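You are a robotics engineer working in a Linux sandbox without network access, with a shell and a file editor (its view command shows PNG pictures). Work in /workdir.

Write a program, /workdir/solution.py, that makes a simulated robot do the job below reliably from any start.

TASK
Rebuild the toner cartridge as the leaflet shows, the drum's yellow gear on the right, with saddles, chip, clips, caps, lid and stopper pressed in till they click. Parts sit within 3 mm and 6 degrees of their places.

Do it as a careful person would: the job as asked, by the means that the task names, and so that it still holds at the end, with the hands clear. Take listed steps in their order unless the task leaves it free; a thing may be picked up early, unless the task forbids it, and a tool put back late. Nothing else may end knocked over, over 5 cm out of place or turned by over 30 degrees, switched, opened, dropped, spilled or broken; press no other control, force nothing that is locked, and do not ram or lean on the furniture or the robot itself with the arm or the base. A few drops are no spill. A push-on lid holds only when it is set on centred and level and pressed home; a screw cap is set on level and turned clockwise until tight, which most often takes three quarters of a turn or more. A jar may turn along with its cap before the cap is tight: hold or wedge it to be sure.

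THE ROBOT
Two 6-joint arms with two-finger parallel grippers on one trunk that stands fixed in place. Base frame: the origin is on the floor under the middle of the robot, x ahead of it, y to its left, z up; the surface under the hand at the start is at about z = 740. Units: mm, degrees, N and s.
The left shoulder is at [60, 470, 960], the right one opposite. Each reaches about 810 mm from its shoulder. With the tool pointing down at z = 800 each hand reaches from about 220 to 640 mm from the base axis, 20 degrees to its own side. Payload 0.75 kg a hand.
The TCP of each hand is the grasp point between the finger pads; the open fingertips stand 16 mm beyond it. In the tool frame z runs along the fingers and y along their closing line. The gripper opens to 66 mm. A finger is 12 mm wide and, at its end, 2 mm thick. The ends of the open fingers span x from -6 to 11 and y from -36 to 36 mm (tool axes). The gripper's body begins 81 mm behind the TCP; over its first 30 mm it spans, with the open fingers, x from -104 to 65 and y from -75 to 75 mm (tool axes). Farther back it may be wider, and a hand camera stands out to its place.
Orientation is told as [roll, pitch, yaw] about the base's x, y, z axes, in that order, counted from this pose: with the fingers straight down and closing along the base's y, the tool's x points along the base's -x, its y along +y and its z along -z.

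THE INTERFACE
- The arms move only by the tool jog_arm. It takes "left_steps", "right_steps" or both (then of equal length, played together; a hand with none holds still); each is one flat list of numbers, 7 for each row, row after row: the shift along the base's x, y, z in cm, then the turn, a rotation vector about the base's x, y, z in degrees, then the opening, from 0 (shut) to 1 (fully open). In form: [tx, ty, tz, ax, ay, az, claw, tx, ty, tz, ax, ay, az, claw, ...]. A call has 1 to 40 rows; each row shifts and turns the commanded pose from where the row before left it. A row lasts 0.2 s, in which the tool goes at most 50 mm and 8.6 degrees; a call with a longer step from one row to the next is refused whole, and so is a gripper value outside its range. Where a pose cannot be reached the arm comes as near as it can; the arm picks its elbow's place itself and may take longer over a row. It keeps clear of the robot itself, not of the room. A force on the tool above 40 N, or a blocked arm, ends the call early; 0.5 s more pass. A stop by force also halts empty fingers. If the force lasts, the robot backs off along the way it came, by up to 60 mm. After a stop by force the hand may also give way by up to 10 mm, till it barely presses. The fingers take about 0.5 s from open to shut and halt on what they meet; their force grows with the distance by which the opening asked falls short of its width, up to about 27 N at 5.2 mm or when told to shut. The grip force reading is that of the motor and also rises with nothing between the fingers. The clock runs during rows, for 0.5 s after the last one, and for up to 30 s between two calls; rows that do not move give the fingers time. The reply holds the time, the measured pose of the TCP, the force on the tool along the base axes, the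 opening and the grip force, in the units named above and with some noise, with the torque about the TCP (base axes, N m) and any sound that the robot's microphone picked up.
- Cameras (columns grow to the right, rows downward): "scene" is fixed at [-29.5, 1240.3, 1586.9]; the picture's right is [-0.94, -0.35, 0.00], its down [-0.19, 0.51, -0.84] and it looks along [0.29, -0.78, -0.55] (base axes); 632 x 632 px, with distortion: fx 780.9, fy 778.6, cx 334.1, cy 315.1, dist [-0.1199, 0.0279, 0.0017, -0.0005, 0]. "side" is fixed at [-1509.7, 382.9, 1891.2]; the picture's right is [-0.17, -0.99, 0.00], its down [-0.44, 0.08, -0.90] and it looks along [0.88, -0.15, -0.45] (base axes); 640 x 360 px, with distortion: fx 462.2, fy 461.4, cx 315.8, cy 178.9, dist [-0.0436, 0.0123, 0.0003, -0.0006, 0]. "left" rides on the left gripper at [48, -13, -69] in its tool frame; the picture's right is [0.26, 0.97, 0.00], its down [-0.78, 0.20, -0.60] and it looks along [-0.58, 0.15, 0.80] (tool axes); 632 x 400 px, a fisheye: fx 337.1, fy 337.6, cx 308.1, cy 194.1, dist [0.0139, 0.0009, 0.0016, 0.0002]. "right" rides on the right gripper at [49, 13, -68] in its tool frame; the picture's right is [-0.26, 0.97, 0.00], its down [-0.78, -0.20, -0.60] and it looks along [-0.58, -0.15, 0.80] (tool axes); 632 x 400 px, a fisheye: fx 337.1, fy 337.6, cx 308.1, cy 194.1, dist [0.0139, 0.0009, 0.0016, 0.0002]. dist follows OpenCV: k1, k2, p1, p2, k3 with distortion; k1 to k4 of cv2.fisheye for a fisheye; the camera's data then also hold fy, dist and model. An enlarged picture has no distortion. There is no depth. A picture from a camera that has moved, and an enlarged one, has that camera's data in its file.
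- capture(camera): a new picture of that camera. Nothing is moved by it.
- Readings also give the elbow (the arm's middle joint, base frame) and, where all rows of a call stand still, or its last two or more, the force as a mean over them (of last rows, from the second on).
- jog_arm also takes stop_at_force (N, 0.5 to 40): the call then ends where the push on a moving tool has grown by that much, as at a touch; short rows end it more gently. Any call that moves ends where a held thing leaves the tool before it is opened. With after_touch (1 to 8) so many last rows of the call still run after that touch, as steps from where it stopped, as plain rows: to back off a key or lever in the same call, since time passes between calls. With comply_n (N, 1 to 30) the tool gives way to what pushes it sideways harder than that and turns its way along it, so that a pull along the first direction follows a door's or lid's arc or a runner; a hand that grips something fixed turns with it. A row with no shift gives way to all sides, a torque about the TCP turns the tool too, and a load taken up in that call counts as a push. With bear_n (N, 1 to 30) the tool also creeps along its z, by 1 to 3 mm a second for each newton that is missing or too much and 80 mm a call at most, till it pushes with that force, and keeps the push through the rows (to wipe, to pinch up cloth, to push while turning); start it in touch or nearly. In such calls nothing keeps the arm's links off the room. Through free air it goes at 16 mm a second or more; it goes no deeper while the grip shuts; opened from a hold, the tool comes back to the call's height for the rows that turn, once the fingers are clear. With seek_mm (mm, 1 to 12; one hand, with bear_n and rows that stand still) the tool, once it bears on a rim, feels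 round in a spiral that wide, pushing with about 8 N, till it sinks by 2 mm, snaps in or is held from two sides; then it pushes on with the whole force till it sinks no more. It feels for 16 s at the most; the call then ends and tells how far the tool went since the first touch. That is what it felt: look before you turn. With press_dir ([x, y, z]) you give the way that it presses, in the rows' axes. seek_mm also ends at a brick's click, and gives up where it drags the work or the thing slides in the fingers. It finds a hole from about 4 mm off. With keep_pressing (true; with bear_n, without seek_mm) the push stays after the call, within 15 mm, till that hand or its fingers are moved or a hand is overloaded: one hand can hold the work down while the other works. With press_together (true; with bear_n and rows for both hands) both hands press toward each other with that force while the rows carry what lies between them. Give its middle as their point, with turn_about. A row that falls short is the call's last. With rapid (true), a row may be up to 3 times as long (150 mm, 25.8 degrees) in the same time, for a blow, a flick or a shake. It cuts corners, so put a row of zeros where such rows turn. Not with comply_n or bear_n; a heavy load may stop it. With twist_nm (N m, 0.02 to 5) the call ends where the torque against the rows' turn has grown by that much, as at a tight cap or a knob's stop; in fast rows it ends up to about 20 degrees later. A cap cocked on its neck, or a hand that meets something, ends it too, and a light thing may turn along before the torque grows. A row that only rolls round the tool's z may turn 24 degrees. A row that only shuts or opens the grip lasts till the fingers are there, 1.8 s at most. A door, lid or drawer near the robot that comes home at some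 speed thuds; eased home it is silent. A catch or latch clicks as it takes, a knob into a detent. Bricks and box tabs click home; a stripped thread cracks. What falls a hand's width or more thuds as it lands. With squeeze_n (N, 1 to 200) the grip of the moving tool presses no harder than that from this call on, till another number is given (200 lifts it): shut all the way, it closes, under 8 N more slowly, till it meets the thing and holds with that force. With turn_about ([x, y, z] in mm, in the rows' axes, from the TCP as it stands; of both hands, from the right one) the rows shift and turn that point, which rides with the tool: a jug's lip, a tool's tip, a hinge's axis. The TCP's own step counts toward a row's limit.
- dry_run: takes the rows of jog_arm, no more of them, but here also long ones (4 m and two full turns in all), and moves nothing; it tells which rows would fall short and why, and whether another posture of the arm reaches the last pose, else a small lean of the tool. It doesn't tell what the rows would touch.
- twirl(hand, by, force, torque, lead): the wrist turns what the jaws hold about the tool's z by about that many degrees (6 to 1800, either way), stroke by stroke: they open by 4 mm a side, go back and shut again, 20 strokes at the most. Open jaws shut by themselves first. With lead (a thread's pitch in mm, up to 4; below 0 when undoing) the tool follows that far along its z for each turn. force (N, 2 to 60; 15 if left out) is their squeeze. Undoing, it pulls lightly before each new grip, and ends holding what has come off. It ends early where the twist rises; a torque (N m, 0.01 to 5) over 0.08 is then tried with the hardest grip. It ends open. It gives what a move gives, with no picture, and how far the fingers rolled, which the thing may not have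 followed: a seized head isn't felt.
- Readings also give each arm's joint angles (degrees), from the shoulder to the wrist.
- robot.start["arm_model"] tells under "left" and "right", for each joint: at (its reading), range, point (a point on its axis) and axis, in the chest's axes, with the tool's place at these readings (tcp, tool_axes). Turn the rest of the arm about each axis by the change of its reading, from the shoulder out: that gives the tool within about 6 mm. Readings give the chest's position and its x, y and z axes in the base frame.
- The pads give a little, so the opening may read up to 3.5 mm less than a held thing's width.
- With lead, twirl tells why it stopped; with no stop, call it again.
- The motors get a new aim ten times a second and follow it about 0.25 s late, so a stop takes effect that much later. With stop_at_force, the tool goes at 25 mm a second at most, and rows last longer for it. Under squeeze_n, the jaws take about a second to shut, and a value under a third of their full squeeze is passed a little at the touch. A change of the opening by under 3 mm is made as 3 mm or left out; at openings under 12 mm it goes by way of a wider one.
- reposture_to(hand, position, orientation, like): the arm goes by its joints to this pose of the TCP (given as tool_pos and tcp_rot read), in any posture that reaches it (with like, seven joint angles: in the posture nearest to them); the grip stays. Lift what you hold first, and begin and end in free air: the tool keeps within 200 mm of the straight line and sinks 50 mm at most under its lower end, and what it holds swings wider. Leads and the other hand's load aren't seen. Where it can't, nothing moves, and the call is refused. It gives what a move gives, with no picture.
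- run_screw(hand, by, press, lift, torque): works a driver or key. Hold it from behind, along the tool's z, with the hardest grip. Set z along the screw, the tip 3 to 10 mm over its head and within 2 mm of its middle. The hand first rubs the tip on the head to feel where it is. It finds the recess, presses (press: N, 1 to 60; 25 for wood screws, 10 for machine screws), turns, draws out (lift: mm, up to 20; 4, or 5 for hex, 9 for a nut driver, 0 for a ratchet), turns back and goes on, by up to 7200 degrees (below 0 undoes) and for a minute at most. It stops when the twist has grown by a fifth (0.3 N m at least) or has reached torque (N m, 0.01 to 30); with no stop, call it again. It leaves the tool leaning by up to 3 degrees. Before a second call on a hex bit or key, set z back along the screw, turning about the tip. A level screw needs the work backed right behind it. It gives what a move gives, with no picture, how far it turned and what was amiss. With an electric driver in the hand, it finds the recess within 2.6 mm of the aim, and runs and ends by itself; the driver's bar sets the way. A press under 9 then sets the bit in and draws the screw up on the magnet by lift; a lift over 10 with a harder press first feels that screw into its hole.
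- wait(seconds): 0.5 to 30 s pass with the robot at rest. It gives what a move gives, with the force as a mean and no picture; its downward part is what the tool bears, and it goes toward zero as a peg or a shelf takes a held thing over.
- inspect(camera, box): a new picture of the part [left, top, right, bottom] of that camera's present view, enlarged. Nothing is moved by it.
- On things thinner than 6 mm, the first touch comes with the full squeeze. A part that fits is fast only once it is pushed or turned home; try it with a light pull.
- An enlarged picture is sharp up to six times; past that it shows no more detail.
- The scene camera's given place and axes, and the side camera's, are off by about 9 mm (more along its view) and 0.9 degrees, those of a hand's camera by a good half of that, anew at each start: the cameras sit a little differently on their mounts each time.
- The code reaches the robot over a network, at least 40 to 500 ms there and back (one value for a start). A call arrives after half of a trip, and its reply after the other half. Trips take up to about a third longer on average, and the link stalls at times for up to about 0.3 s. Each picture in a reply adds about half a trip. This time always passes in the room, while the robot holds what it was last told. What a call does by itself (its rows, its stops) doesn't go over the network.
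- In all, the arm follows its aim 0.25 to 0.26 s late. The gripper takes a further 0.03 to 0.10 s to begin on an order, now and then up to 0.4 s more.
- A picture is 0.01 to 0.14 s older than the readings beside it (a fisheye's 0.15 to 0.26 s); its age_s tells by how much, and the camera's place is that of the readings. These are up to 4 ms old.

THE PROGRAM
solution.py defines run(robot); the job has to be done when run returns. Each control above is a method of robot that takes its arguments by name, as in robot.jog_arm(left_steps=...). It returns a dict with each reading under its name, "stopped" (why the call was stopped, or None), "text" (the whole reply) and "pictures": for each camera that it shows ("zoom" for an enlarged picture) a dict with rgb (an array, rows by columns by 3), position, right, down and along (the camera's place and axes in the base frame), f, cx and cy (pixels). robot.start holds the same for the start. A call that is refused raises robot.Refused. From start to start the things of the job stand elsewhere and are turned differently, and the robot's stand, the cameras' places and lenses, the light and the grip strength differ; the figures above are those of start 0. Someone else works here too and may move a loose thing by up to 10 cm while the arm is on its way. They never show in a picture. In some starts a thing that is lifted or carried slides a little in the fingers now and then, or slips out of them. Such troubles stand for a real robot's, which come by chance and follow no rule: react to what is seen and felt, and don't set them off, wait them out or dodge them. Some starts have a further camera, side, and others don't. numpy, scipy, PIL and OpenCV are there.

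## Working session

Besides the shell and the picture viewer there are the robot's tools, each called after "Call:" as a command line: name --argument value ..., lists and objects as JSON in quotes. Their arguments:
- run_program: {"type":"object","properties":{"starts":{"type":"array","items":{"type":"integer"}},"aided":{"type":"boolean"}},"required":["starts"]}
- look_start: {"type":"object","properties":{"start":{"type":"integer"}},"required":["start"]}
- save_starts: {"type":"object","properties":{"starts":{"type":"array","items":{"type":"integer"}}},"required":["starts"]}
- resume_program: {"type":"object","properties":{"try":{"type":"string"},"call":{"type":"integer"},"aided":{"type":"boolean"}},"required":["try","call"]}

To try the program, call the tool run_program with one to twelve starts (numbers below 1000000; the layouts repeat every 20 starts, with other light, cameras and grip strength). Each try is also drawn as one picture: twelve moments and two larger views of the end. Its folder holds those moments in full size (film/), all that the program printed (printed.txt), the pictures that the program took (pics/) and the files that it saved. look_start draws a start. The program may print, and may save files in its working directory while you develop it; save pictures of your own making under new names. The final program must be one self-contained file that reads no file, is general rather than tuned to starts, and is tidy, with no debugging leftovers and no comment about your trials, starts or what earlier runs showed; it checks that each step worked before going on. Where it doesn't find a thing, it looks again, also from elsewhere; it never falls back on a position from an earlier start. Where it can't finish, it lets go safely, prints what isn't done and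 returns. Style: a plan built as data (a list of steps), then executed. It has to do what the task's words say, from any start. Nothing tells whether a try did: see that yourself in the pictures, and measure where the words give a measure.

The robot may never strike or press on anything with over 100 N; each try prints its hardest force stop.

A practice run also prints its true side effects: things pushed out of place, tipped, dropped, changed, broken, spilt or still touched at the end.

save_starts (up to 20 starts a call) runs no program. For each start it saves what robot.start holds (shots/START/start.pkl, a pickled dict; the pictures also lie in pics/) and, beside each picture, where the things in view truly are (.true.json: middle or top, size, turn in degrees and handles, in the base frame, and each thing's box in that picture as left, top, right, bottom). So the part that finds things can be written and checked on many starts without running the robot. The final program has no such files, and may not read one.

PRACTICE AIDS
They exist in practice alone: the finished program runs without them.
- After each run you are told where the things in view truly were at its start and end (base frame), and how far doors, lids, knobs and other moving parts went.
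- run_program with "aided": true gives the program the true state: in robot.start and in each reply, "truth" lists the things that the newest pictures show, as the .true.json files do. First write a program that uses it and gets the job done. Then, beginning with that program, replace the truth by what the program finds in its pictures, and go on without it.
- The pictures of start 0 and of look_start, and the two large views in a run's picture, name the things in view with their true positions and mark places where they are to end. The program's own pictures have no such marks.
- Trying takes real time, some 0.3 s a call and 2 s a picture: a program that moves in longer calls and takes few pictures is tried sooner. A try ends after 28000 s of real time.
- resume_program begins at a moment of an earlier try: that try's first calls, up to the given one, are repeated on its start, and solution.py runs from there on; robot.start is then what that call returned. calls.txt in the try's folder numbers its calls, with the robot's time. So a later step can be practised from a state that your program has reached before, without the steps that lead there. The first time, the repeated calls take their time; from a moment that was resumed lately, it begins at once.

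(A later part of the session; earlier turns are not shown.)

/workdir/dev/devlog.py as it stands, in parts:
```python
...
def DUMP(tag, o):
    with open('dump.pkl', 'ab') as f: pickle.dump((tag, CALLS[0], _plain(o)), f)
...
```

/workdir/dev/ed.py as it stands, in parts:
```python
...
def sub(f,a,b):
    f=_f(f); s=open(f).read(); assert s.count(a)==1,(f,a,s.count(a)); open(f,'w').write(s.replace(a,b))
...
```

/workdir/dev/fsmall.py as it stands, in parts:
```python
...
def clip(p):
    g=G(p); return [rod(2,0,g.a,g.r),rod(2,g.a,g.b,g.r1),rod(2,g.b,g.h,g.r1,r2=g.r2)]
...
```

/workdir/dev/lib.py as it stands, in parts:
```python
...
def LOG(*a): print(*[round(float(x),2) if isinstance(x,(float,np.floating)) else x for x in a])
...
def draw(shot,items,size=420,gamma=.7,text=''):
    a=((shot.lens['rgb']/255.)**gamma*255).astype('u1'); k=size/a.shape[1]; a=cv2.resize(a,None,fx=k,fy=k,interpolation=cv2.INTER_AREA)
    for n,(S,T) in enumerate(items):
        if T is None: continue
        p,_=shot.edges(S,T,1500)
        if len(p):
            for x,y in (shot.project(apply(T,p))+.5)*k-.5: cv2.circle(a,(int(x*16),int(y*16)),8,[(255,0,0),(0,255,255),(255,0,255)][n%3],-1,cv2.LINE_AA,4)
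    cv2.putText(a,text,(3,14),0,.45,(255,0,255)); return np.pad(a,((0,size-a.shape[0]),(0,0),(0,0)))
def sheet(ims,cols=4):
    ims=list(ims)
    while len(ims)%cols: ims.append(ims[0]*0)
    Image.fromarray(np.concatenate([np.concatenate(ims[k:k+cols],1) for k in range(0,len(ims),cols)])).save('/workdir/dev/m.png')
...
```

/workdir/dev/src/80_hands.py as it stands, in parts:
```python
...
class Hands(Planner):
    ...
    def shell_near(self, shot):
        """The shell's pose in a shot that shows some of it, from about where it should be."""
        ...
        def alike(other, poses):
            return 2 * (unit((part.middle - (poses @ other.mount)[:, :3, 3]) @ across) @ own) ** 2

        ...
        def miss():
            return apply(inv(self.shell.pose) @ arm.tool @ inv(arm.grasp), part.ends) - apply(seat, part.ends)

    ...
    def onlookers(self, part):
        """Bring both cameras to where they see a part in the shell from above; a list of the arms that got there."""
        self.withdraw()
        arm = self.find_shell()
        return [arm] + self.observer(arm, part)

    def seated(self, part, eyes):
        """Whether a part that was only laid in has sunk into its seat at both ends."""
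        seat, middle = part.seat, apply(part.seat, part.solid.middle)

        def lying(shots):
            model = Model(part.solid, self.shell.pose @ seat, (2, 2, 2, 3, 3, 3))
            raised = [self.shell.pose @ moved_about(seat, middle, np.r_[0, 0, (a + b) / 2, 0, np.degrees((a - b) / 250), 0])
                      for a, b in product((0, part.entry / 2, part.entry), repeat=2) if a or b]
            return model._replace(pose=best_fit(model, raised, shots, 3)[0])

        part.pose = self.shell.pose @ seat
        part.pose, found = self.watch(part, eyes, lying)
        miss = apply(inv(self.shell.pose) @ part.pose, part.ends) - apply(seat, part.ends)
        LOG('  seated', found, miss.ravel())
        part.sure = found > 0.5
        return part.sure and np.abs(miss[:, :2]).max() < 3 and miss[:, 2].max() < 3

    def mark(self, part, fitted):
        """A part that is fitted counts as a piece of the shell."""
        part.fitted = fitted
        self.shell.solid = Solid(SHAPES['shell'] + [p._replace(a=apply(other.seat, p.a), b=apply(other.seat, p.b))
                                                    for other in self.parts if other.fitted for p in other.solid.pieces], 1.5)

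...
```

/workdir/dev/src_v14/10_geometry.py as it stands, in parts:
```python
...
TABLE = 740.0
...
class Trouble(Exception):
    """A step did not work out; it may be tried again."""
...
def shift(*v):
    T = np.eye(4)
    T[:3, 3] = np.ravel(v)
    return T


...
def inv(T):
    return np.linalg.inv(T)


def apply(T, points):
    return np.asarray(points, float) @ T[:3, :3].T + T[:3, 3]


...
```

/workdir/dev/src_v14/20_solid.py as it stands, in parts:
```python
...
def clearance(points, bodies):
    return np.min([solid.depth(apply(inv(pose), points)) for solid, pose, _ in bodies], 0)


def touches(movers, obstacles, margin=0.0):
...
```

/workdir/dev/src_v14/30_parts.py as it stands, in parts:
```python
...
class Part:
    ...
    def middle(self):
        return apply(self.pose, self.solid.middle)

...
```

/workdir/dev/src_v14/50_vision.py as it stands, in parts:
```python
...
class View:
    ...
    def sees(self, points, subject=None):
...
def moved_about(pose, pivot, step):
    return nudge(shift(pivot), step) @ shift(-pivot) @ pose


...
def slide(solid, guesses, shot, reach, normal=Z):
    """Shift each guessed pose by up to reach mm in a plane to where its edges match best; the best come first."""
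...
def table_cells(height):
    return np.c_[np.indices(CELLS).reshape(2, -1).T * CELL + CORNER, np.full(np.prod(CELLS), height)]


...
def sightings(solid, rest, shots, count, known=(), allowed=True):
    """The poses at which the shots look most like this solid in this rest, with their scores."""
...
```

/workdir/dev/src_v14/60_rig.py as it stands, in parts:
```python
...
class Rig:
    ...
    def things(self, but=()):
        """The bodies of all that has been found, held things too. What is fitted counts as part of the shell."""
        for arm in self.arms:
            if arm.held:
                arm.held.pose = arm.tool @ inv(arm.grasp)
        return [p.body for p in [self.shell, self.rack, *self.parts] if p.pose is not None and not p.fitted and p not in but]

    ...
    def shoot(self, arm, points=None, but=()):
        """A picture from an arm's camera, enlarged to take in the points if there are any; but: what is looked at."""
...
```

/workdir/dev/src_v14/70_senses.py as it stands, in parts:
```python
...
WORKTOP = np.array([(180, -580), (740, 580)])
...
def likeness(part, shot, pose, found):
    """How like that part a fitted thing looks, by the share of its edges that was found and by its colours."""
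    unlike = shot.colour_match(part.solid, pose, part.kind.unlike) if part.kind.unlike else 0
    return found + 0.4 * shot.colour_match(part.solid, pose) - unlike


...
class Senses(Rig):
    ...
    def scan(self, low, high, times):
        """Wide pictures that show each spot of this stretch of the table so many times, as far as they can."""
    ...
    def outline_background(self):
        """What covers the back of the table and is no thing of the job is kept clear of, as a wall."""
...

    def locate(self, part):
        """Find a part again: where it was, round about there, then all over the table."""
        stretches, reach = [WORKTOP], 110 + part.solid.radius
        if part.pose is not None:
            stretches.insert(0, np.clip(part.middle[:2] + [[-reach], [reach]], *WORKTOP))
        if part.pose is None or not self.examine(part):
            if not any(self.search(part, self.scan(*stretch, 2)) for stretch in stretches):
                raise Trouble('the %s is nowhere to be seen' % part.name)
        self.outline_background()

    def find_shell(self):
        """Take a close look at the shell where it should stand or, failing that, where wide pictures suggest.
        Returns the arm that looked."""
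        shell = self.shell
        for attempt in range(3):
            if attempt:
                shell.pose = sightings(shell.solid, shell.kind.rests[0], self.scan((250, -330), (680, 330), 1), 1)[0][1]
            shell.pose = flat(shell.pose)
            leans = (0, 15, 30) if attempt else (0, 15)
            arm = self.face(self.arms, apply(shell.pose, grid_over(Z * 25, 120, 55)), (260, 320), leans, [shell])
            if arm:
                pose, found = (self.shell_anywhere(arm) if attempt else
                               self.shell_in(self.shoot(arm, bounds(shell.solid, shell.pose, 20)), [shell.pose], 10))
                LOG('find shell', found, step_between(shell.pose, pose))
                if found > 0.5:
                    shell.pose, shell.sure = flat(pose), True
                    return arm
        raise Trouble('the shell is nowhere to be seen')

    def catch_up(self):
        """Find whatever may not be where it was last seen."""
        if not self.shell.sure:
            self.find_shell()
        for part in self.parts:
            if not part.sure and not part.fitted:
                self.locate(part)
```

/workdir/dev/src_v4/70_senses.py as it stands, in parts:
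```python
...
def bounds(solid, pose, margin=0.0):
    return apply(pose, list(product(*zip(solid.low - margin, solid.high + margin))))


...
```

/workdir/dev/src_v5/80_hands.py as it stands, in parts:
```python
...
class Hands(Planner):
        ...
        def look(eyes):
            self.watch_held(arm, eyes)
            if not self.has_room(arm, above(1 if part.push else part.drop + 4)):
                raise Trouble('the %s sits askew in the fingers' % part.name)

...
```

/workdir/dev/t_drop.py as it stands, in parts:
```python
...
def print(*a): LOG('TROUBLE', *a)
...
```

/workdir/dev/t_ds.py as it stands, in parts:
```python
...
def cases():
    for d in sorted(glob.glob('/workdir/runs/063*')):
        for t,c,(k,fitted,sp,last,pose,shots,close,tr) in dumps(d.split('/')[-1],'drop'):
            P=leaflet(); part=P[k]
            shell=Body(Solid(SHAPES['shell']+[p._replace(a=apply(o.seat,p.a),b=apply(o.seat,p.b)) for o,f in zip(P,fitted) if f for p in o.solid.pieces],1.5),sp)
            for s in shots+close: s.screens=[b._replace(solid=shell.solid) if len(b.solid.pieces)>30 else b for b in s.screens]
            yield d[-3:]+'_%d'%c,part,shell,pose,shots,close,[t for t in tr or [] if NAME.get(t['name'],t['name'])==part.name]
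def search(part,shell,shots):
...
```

View /workdir/dev/m.png

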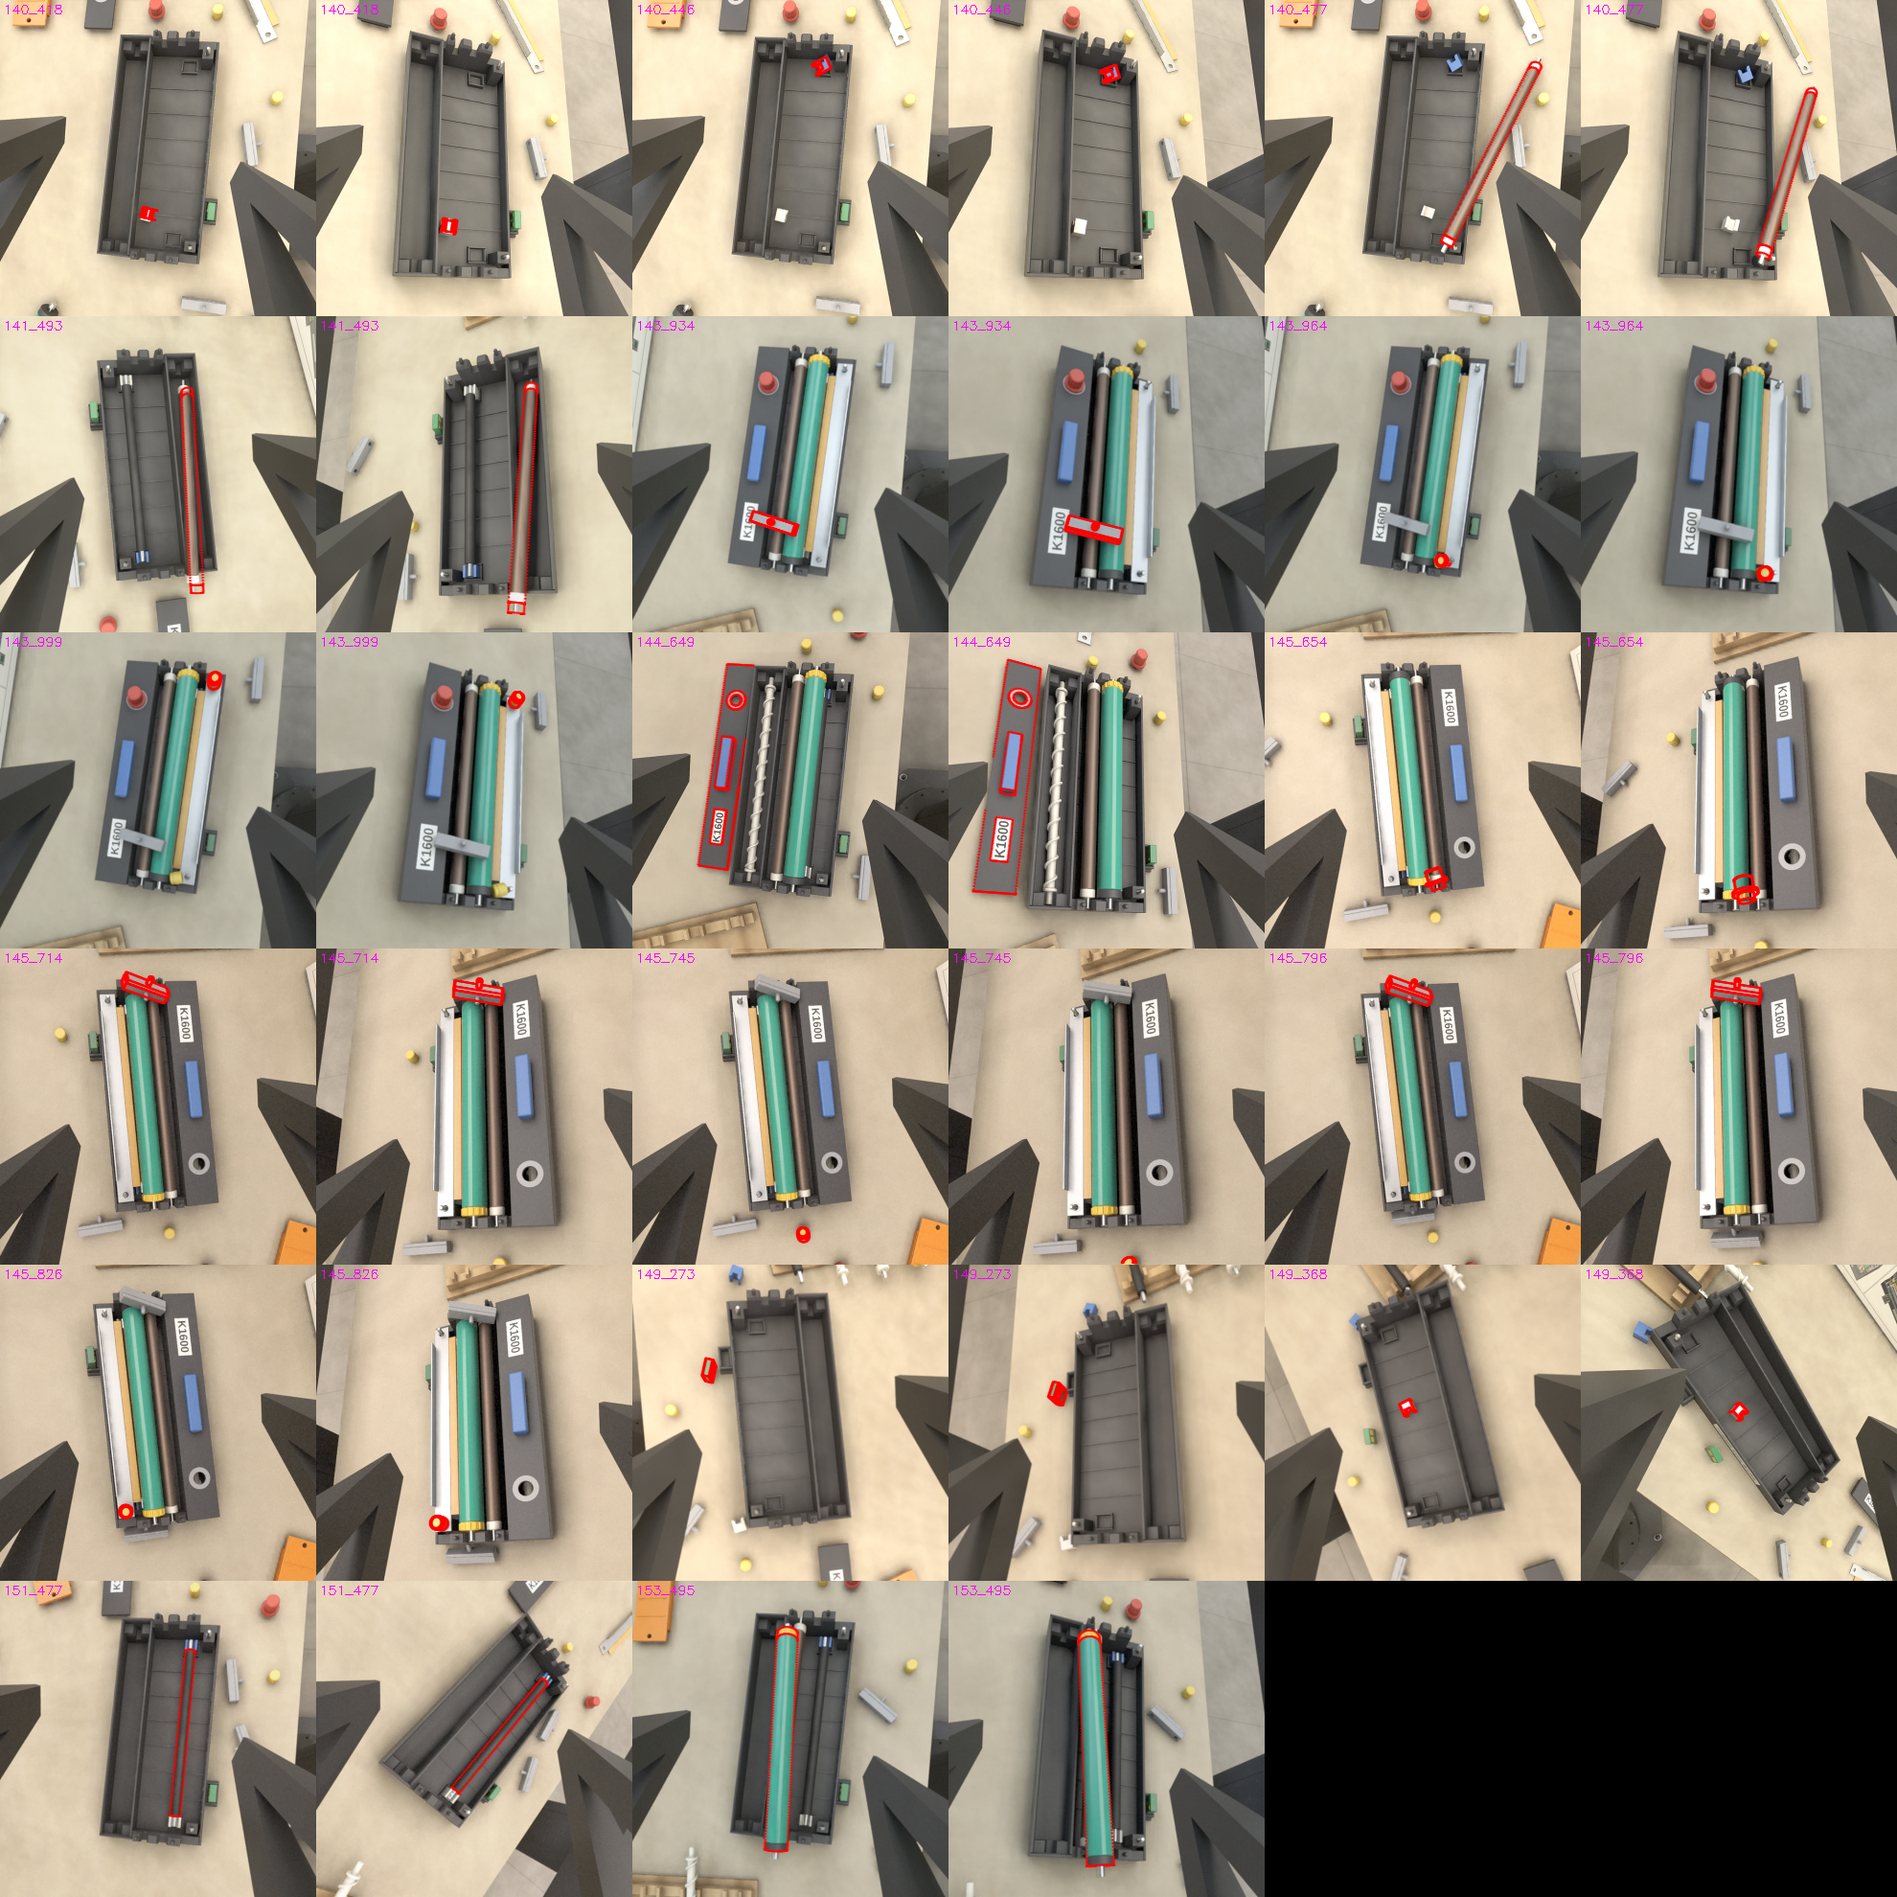

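```bash
cd /workdir; cat > dev/t_ds2.py <<'E'
exec(open('/workdir/dev/t_ds.py').read().split("if __name__")[0])
rng=np.random.default_rng(0)
def rated(part,pose,shots,reach):
    for r in reach: pose,found=fit(part.solid,pose,shots,(6,6,8,10,10,10),r)
    return np.mean([likeness(part,s,pose,found) for s in shots]),pose
def pinned(part,pose,shots,n=500):
    solid=part.solid
    spread=(6,4,6,10,4,2) if part.kind.long else (1,1,1,100,100,100)
    guesses=[pose@moved_about(np.eye(4),solid.middle,step) for step in rng.normal(0,spread,(n,6))]
    for shot,most in zip(shots,(60,12)):
        guesses=slide(solid,guesses,shot,5)[:most]
    return max((rated(part,g,shots,(4,2)) for g in [pose,*guesses]),key=lambda r:r[0])
ims=[]
for name,part,shell,pose,shots,close,tr in cases():
    if len(sys.argv)>1 and name not in sys.argv[1:]: continue
    res=search(part,shell,shots); t=time.time()
    use=shots if part.kind.long or not all(s.sees(apply(res[0][1],part.solid.middle)[None],part.solid).all() for s in close) else close
    score,p=pinned(part,res[0][1],use)
    up=np.degrees(np.arccos(p[2,2]))
    print(name,part.name,'%.1fs'%(time.time()-t),use is close,[(np.array(x['centre']),x.get('tilt')) for x in tr],'%.2f -> %.2f %s tilt %d'%(res[0][0],score,apply(p,part.solid.middle).round(),up),'pen',touches([Body(part.solid,p)],[shell],-3),'on',touches([Body(part.solid,p)],[shell],3),sep=' | ')
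    ims+=[draw(s,[(part.solid,p)],330,text=name) for s in use]
    pickle.dump(p,open('/tmp/pose_%s.pkl'%name,'wb'))
sheet(ims,6)
E
export OMP_NUM_THREADS=1 OPENBLAS_NUM_THREADS=1; python3 dev/t_ds2.py
```

```text
140_418 | white saddle | 2.8s | True | [(array([413., 111., 751.]), 90)] | 0.77 -> 1.09 [413. 113. 751.] tilt 90 | pen | False | on | True
140_446 | blue saddle | 2.7s | True | [(array([378., -81., 755.]), 57)] | 0.87 -> 1.07 [379. -79. 755.] tilt 65 | pen | False | on | True
140_477 | developer roller | 2.2s | False | [(array([326.,  27., 762.]), 13)] | 1.16 -> 1.17 [327.  28. 761.] tilt 12 | pen | False | on | True
141_493 | developer roller | 2.0s | False | [(array([443., -34., 766.]), 146)] | 0.82 -> 1.11 [449. -31. 766.] tilt 7 | pen | False | on | True
143_934 | cap | 3.7s | True | [(array([439.,  88., 790.]), 9), (array([ 326., -121.,  746.]), 90)] | 0.89 -> 0.96 [437.  92. 791.] tilt 8 | pen | False | on | True
143_964 | clip | 3.2s | True | [(array([397., 127., 778.]), 95), (array([ 370., -184.,  746.]), 0)] | 0.80 -> 0.86 [390. 131. 774.] tilt 23 | pen | False | on | True
143_999 | clip | 2.2s | False | [(array([397., 127., 778.]), 95), (array([375., -98., 780.]), 0)] | 1.09 -> 1.09 [373. -96. 780.] tilt 1 | pen | False | on | True
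144_649 | lid | 3.4s | False | [(array([504.,  -2., 750.]), 0)] | 1.00 -> 1.04 [501.  -4. 751.] tilt 0 | pen | False | on | False
145_654 | stopper | 2.8s | False | [(array([ 454., -238.,  750.]), 180)] | 0.37 -> 0.48 [ 405. -146.  789.] tilt 72 | pen | False | on | True
145_714 | cap | 3.5s | True | [(array([401.,  94., 786.]), 88), (array([ 329., -166.,  746.]), 90)] | 0.90 -> 0.94 [403.  90. 795.] tilt 30 | pen | False | on | True
145_745 | clip | 1.4s | False | [(array([-385.,  884.,    6.]), 90), (array([ 411., -185.,  746.]), 0)] | 0.94 -> 0.95 [ 407. -194.  750.] tilt 42 | pen | False | on | False
145_796 | cap | 3.0s | False | [(array([401.,  95., 786.]), 88), (array([ 386., -159.,  751.]), 52)] | 0.91 -> 0.91 [402.  94. 791.] tilt 32 | pen | False | on | True
145_826 | clip | 2.3s | False | [(array([-385.,  884.,    6.]), 90), (array([ 365., -131.,  780.]), 0)] | 0.98 -> 0.96 [ 360. -136.  779.] tilt 1 | pen | False | on | True
149_273 | chip | 2.4s | True | [(array([324.,  45., 751.]), 0)] | 0.93 -> 1.01 [320.  45. 751.] tilt 0 | pen | False | on | False
149_368 | white saddle | 2.6s | True | [(array([385.,  57., 750.]), 90)] | 1.10 -> 1.15 [381.  56. 749.] tilt 89 | pen | False | on | True
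151_477 | charge roller | 1.5s | False | [(array([379.,  20., 756.]), 11)] | 1.07 -> 1.15 [379.  22. 744.] tilt 31 | pen | False | on | True
153_495 | drum | 2.1s | False | [(array([415.,  17., 787.]), 10)] | 1.18 -> 1.16 [414.  18. 788.] tilt 6 | pen | False | on | True
```

View /workdir/dev/m.png

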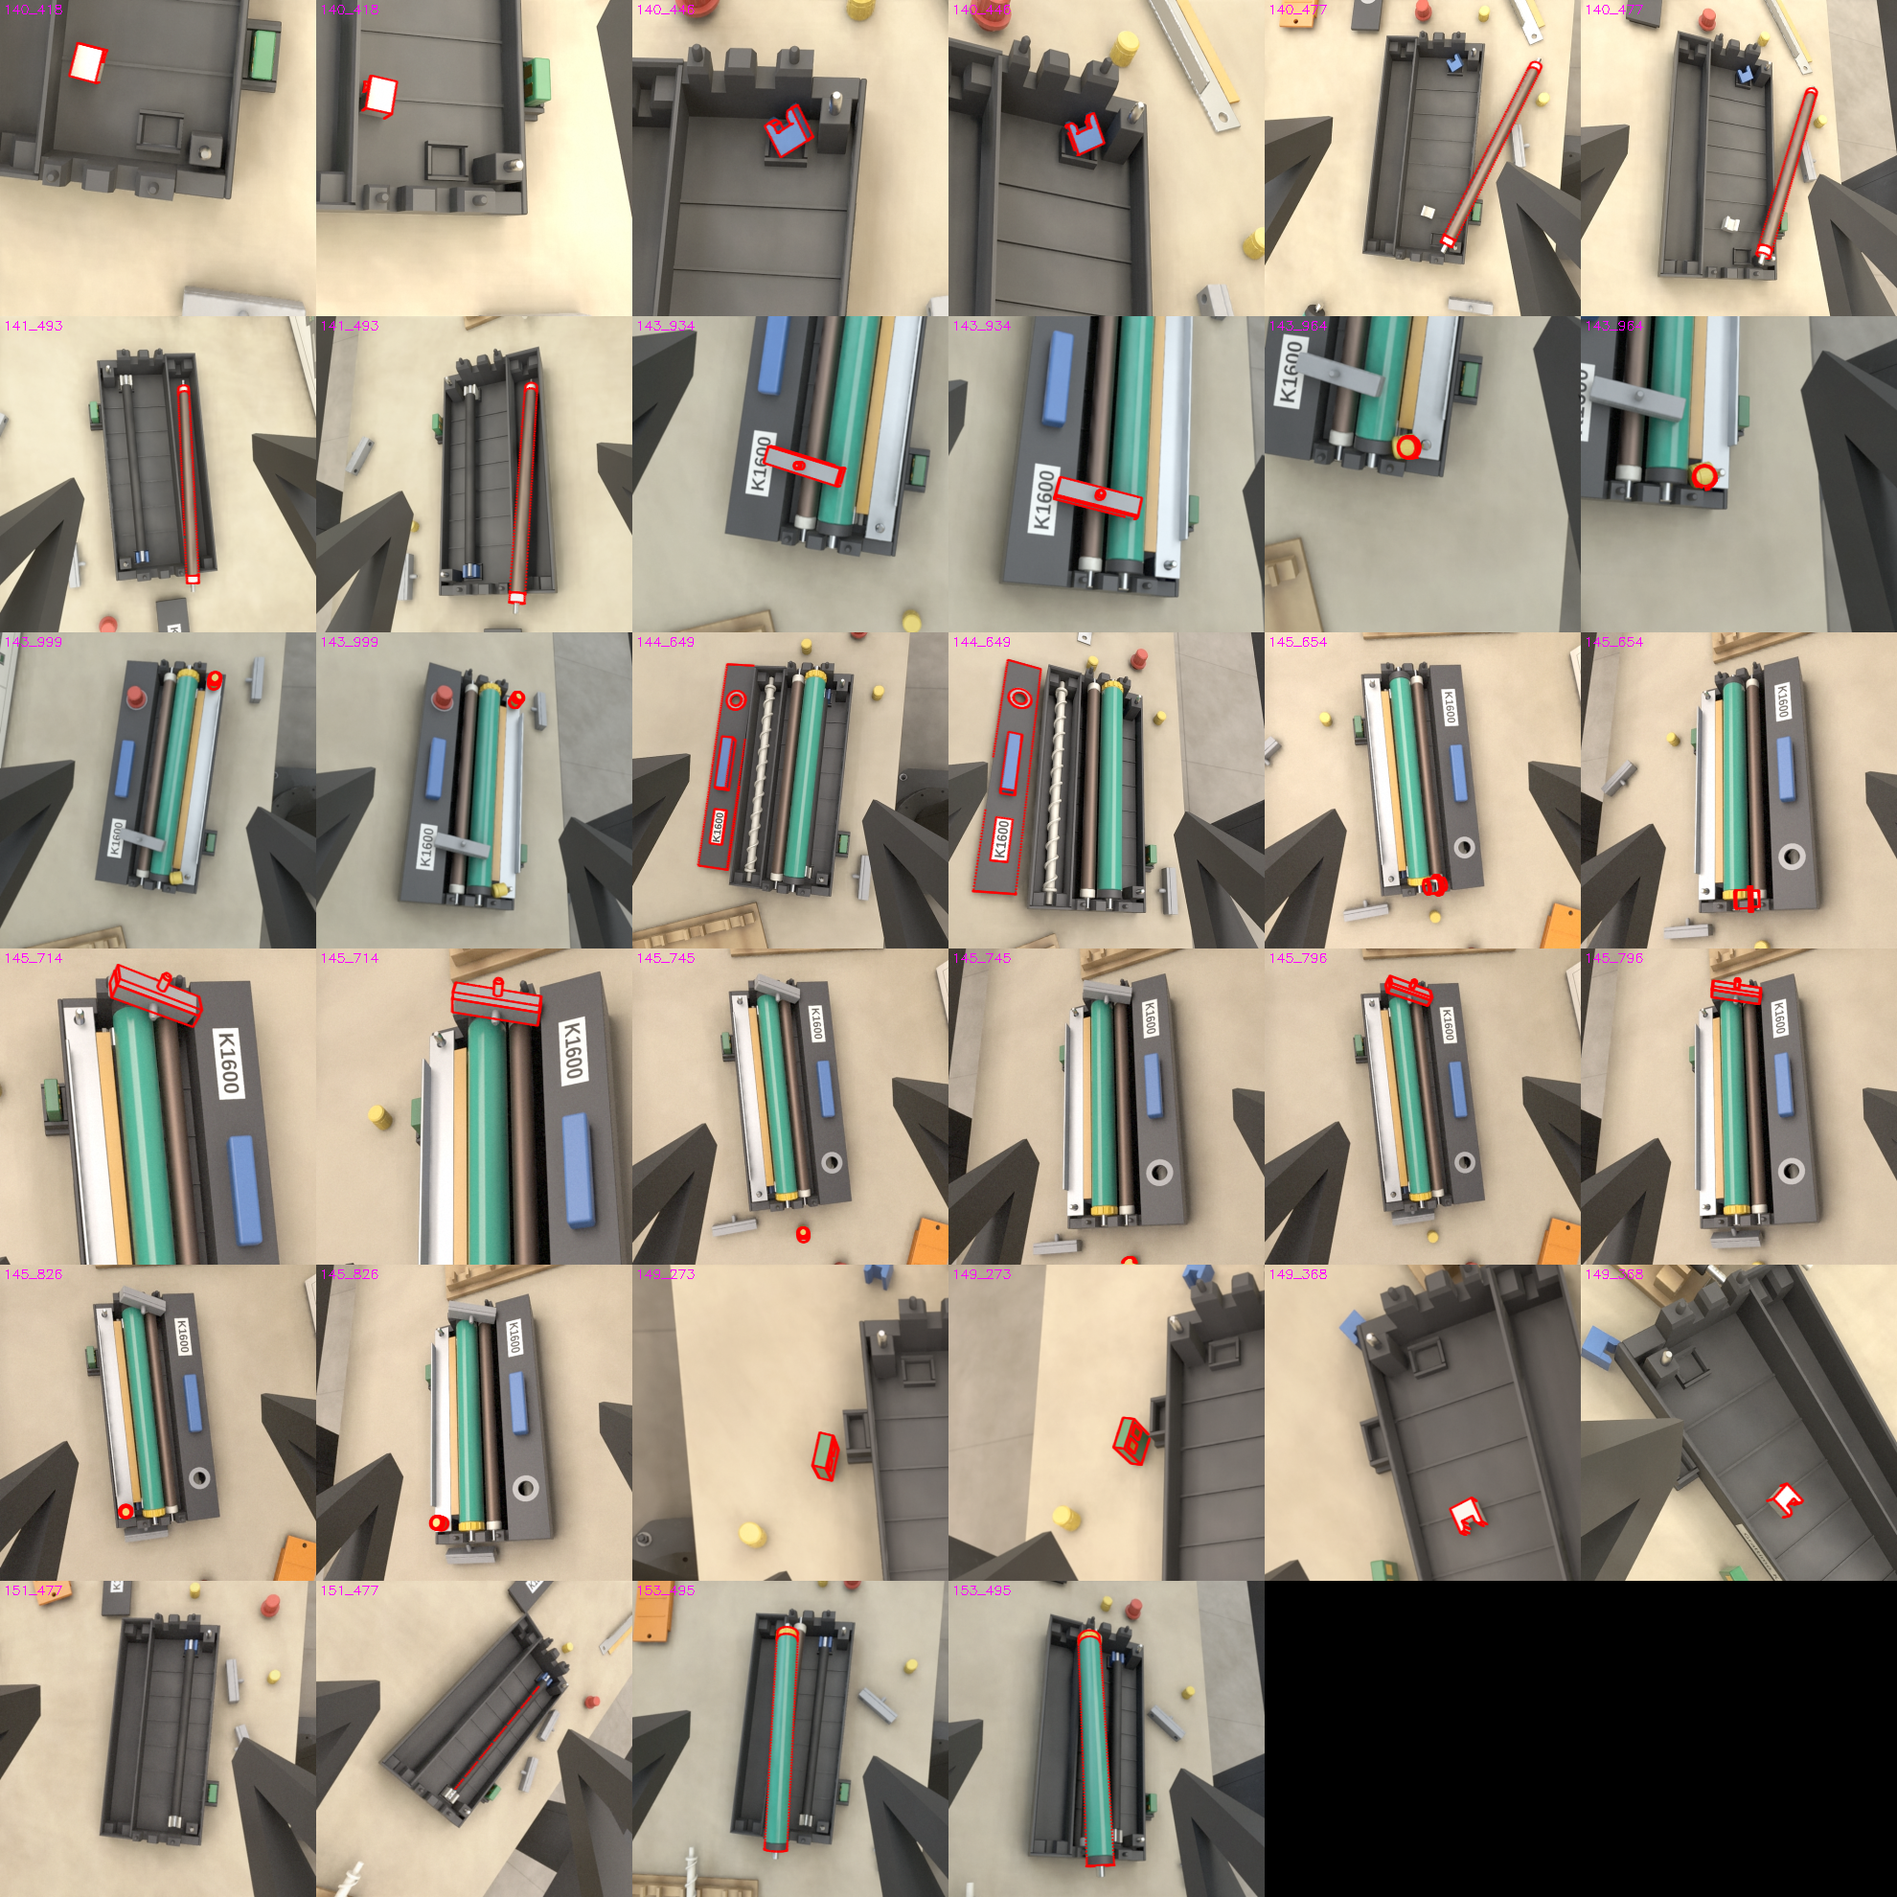

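```bash
cd /workdir; python3 - <<'E'
exec(open('/workdir/dev/ed.py').read())
import re
s=open('dev/src/70_senses.py').read()
i=s.index('    def locate(self, part):'); j=s.index('    def find_shell(self):'); k=s.index('\n    def catch_up(self):')
catch=s[k:]
open('dev/src/70_senses.py','w').write(s[:i]+s[j:k])
sub('80','''        miss = apply(inv(self.shell.pose) @ part.pose, part.ends) - apply(seat, part.ends)
        LOG('  seated', found, miss.ravel())
        part.sure = found > 0.5
        return part.sure and np.abs(miss[:, :2]).max() < 3 and miss[:, 2].max() < 3
''','''        LOG('  seated', found, (apply(inv(self.shell.pose) @ part.pose, part.ends) - apply(seat, part.ends)).ravel())
        part.sure = found > 0.5
        return part.sure and self.in_seat(part)

    def in_seat(self, part):
        """Whether a part, as it was just seen, lies the right way round in its seat."""
        pose = inv(self.shell.pose) @ part.pose
        misses = (apply(pose @ same, part.ends) - apply(part.seat, part.ends) for same in part.kind.same)
        return part.kind.alike(pose, part.seat) and any((np.c_[miss, -miss[:, :2]] < 3).all() for miss in misses)

    def search_shell(self, part):
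        """Look with both cameras for a part that lies in or on the shell, at any height and tilt; whether it is there.
        One that only has to be laid in may have fallen right into its seat."""
        def look_at(points):
            shots = [self.shoot(eye, points, [part]) for eye in eyes]
            for shot in shots:
                shot.camera = shell.pose @ inv(self.shell_near(shot)) @ shot.camera
            return shots

        def rated(pose, shots, reach):
            for within in (reach, 2.5):
                pose, found = fit(solid, pose, shots, (6, 6, 8, 10, 10, 10), within)
            body, others = [Body(solid, pose)], self.things([part])
            rests_there = touches(body, [shell.body], 3) and not touches(body, others, -3) and not touches(others, body, -3)
            return rests_there * np.mean([likeness(part, shot, pose, found) for shot in shots]), pose

        kind, solid, shell, eyes = part.kind, part.solid, self.shell, self.onlookers(self.shell)
        wide = look_at(bounds(shell.solid, shell.pose, 25))
        near = (clearance(table_cells(TABLE + 2), [Body(FOOTPRINT, shell.pose)]) < 30).reshape(CELLS)
        guesses = [pose for rest, height in product(kind.rests[:2 - kind.long], (4, 16, 28, 40))
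                   for _, pose in sightings(solid, shift(Z * height) @ rest, wide, 2, (), near)]
        score, pose = max((rated(guess, wide, 8) for guess in [shell.pose @ part.seat, *guesses]), key=itemgetter(0))
        LOG('  in shell', part.name, len(eyes), score, apply(pose, solid.middle))
        DUMP('recognise', [(part.name, shot, None, pose) for shot in wide])
        if score > 0.6:
            close = look_at(bounds(solid, pose, 36))
            spread = (6, 4, 6, 10, 4, 2) if kind.long else (1, 1, 1, 100, 100, 100)
            guesses = [pose @ moved_about(np.eye(4), solid.middle, step) for step in self.random.normal(0, spread, (700, 6))]
            for shot, most in zip(close, (80, 16)):
                guesses = [pose, *slide(solid, guesses, shot, 5)[:most]]
            score, pose = max((rated(guess, close, 4) for guess in guesses), key=itemgetter(0))
            LOG('  in shell', score, apply(pose, solid.middle), pose[2, :3])
            DUMP('recognise', [(part.name, shot, None, pose) for shot in close])
        if score > 0.8:
            part.pose, part.sure = pose, True
            self.mark(part, not part.push and self.in_seat(part))
        return part.sure

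    def locate(self, part):
        """Find a part again: where it was, round about there, all over the table, and in the shell."""
        def search_table(stretch):
            return self.search(part, self.scan(*stretch, 2))

        looks, reach = [partial(search_table, WORKTOP), partial(self.search_shell, part)], 110 + part.solid.radius
        if part.pose is not None:
            round_about = np.clip(part.middle[:2] + [[-reach], [reach]], *WORKTOP)
            at_shell = touches([part.body], [Body(FOOTPRINT, self.shell.pose)])
            looks = looks[1:] * at_shell + [partial(self.examine, part), partial(search_table, round_about)] + looks
        if not any(look() for look in looks):
            raise Trouble('the %s is nowhere to be seen' % part.name)
        self.outline_background()
'''+catch)
E
head -22 dev/src/10_geometry.py; grep -n "key=lambda result: result\[[01]\]\|key=lambda option: option\[0\]\|key=lambda [a-z]*: -\?[a-z]*\[[01]\]" dev/src/*.py | wc -l; cat dev/vd.py
```

```text
"""Rebuild a toner cartridge with two arms and their hand cameras.

The arms are calibrated on the shell, and the parts are found by fitting solid models of them to pictures. Each part
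is then taken (set down and taken anew if it has to be turned over), guided into its seat by sight, pressed till it
clicks and checked. The plan is the list of steps at the end of this file.
"""
import re
from collections import namedtuple
from functools import cache, cached_property, partial
from itertools import product

import cv2
import numpy as np
from scipy.linalg import block_diag
from scipy.optimize import least_squares
from scipy.spatial.transform import Rotation

TABLE = 740.0
X, Y, Z = np.eye(3)


class Trouble(Exception):
10
exec(open('/workdir/dev/lib.py').read())
run,tags,lo,hi=sys.argv[1],sys.argv[2],int(sys.argv[3]),int(sys.argv[4])
ims=[]
for t,c,o in dumps(run,tags):
    if lo<=c<=hi:
        for it in (o if isinstance(o[0],list) else [o]):
            n,shot,a,b=it[:4]
            ims.append(draw(shot,[(max((x.solid for x in shot.screens),key=lambda S:len(S.pieces)) if n=='shell' else KINDS[n].solid,b)] if len(sys.argv)<6 else [],text='%d %s %s'%(c,t,n)))
sheet(ims[:16])
```

```bash
cd /workdir; cat dev/src/10_geometry.py | head -40; wc -l dev/src/*.py; diff -r dev/src dev/src_v14
```

```text
"""Rebuild a toner cartridge with two arms and their hand cameras.

The arms are calibrated on the shell, and the parts are found by fitting solid models of them to pictures. Each part
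is then taken (set down and taken anew if it has to be turned over), guided into its seat by sight, pressed till it
clicks and checked. The plan is the list of steps at the end of this file.
"""
import re
from collections import namedtuple
from functools import cache, cached_property, partial
from itertools import product

import cv2
import numpy as np
from scipy.linalg import block_diag
from scipy.optimize import least_squares
from scipy.spatial.transform import Rotation

TABLE = 740.0
X, Y, Z = np.eye(3)


class Trouble(Exception):
    """A step did not work out; it may be tried again."""


# ---------------------------------------------------------------- poses (4 x 4, mm and degrees)

def unit(v):
    return v / np.maximum(np.linalg.norm(v, axis=-1, keepdims=True), 1e-12)


def shift(*v):
    T = np.eye(4)
    T[:3, 3] = np.ravel(v)
    return T


def turn(vector):
    T = np.eye(4)
    T[:3, :3] = cv2.Rodrigues(np.radians(np.asarray(vector, float)))[0]
    66 dev/src/10_geometry.py
   149 dev/src/20_solid.py
   161 dev/src/30_parts.py
   206 dev/src/40_arm.py
   338 dev/src/50_vision.py
   160 dev/src/60_rig.py
   327 dev/src/70_senses.py
   194 dev/src/75_planner.py
   524 dev/src/80_hands.py
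    59 dev/src/90_plan.py
  2184 total
diff -r dev/src/70_senses.py dev/src_v14/70_senses.py
309a310,319
>     def locate(self, part):
>         """Find a part again: where it was, round about there, then all over the table."""
>         stretches, reach = [WORKTOP], 110 + part.solid.radius
>         if part.pose is not None:
>             stretches.insert(0, np.clip(part.middle[:2] + [[-reach], [reach]], *WORKTOP))
>         if part.pose is None or not self.examine(part):
>             if not any(self.search(part, self.scan(*stretch, 2)) for stretch in stretches):
>                 raise Trouble('the %s is nowhere to be seen' % part.name)
>         self.outline_background()
> 
327a338,345
> 
>     def catch_up(self):
>         """Find whatever may not be where it was last seen."""
>         if not self.shell.sure:
>             self.find_shell()
>         for part in self.parts:
>             if not part.sure and not part.fitted:
>                 self.locate(part)
diff -r dev/src/80_hands.py dev/src_v14/80_hands.py
263c263,264
<         LOG('  seated', found, (apply(inv(self.shell.pose) @ part.pose, part.ends) - apply(seat, part.ends)).ravel())
---
>         miss = apply(inv(self.shell.pose) @ part.pose, part.ends) - apply(seat, part.ends)
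>         LOG('  seated', found, miss.ravel())
265,331c266
<         return part.sure and self.in_seat(part)
< 
<     def in_seat(self, part):
<         """Whether a part, as it was just seen, lies the right way round in its seat."""
<         pose = inv(self.shell.pose) @ part.pose
<         misses = (apply(pose @ same, part.ends) - apply(part.seat, part.ends) for same in part.kind.same)
<         return part.kind.alike(pose, part.seat) and any((np.c_[miss, -miss[:, :2]] < 3).all() for miss in misses)
< 
<     def search_shell(self, part):
<         """Look with both cameras for a part that lies in or on the shell, at any height and tilt; whether it is there.
<         One that only has to be laid in may have fallen right into its seat."""
<         def look_at(points):
<             shots = [self.shoot(eye, points, [part]) for eye in eyes]
<             for shot in shots:
<                 shot.camera = shell.pose @ inv(self.shell_near(shot)) @ shot.camera
<             return shots
< 
<         def rated(pose, shots, reach):
<             for within in (reach, 2.5):
<                 pose, found = fit(solid, pose, shots, (6, 6, 8, 10, 10, 10), within)
<             body, others = [Body(solid, pose)], self.things([part])
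<             rests_there = touches(body, [shell.body], 3) and not touches(body, others, -3) and not touches(others, body, -3)
<             return rests_there * np.mean([likeness(part, shot, pose, found) for shot in shots]), pose
< 
<         kind, solid, shell, eyes = part.kind, part.solid, self.shell, self.onlookers(self.shell)
<         wide = look_at(bounds(shell.solid, shell.pose, 25))
<         near = (clearance(table_cells(TABLE + 2), [Body(FOOTPRINT, shell.pose)]) < 30).reshape(CELLS)
<         guesses = [pose for rest, height in product(kind.rests[:2 - kind.long], (4, 16, 28, 40))
<                    for _, pose in sightings(solid, shift(Z * height) @ rest, wide, 2, (), near)]
<         score, pose = max((rated(guess, wide, 8) for guess in [shell.pose @ part.seat, *guesses]), key=itemgetter(0))
<         LOG('  in shell', part.name, len(eyes), score, apply(pose, solid.middle))
<         DUMP('recognise', [(part.name, shot, None, pose) for shot in wide])
<         if score > 0.6:
<             close = look_at(bounds(solid, pose, 36))
<             spread = (6, 4, 6, 10, 4, 2) if kind.long else (1, 1, 1, 100, 100, 100)
<             guesses = [pose @ moved_about(np.eye(4), solid.middle, step) for step in self.random.normal(0, spread, (700, 6))]
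<             for shot, most in zip(close, (80, 16)):
<                 guesses = [pose, *slide(solid, guesses, shot, 5)[:most]]
<             score, pose = max((rated(guess, close, 4) for guess in guesses), key=itemgetter(0))
<             LOG('  in shell', score, apply(pose, solid.middle), pose[2, :3])
<             DUMP('recognise', [(part.name, shot, None, pose) for shot in close])
<         if score > 0.8:
<             part.pose, part.sure = pose, True
<             self.mark(part, not part.push and self.in_seat(part))
<         return part.sure
< 
<     def locate(self, part):
<         """Find a part again: where it was, round about there, all over the table, and in the shell."""
<         def search_table(stretch):
<             return self.search(part, self.scan(*stretch, 2))
< 
<         looks, reach = [partial(search_table, WORKTOP), partial(self.search_shell, part)], 110 + part.solid.radius
<         if part.pose is not None:
<             round_about = np.clip(part.middle[:2] + [[-reach], [reach]], *WORKTOP)
<             at_shell = touches([part.body], [Body(FOOTPRINT, self.shell.pose)])
<             looks = looks[1:] * at_shell + [partial(self.examine, part), partial(search_table, round_about)] + looks
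<         if not any(look() for look in looks):
<             raise Trouble('the %s is nowhere to be seen' % part.name)
<         self.outline_background()
< 
<     def catch_up(self):
<         """Find whatever may not be where it was last seen."""
<         if not self.shell.sure:
<             self.find_shell()
<         for part in self.parts:
<             if not part.sure and not part.fitted:
<                 self.locate(part)
---
>         return part.sure and np.abs(miss[:, :2]).max() < 3 and miss[:, 2].max() < 3
351,352c286,287
<     def push_home(self, part, yaws):
<         """Press on a part that stands in its place with the shut fingertips, turned whichever of these ways is easiest."""
---
>     def push_home(self, part):
>         """Press on a part that stands in its place with the shut fingertips of the hand that reaches it best."""
356c291
<         holds = [(arm, lean, yaw @ turn(np.r_[lean, 0]) @ DOWN) for arm in self.arms for yaw in yaws
---
>         holds = [(arm, lean, yaw @ turn(np.r_[lean, 0]) @ DOWN) for arm in self.arms for yaw in about(Z, 90)
377,378c312,313
<         for other, yaws in product(nearest, (TWICE, turn(Z * 90) @ TWICE)):
<             self.push_home(other, yaws)
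---
>         for other in nearest:
>             self.push_home(other)
```

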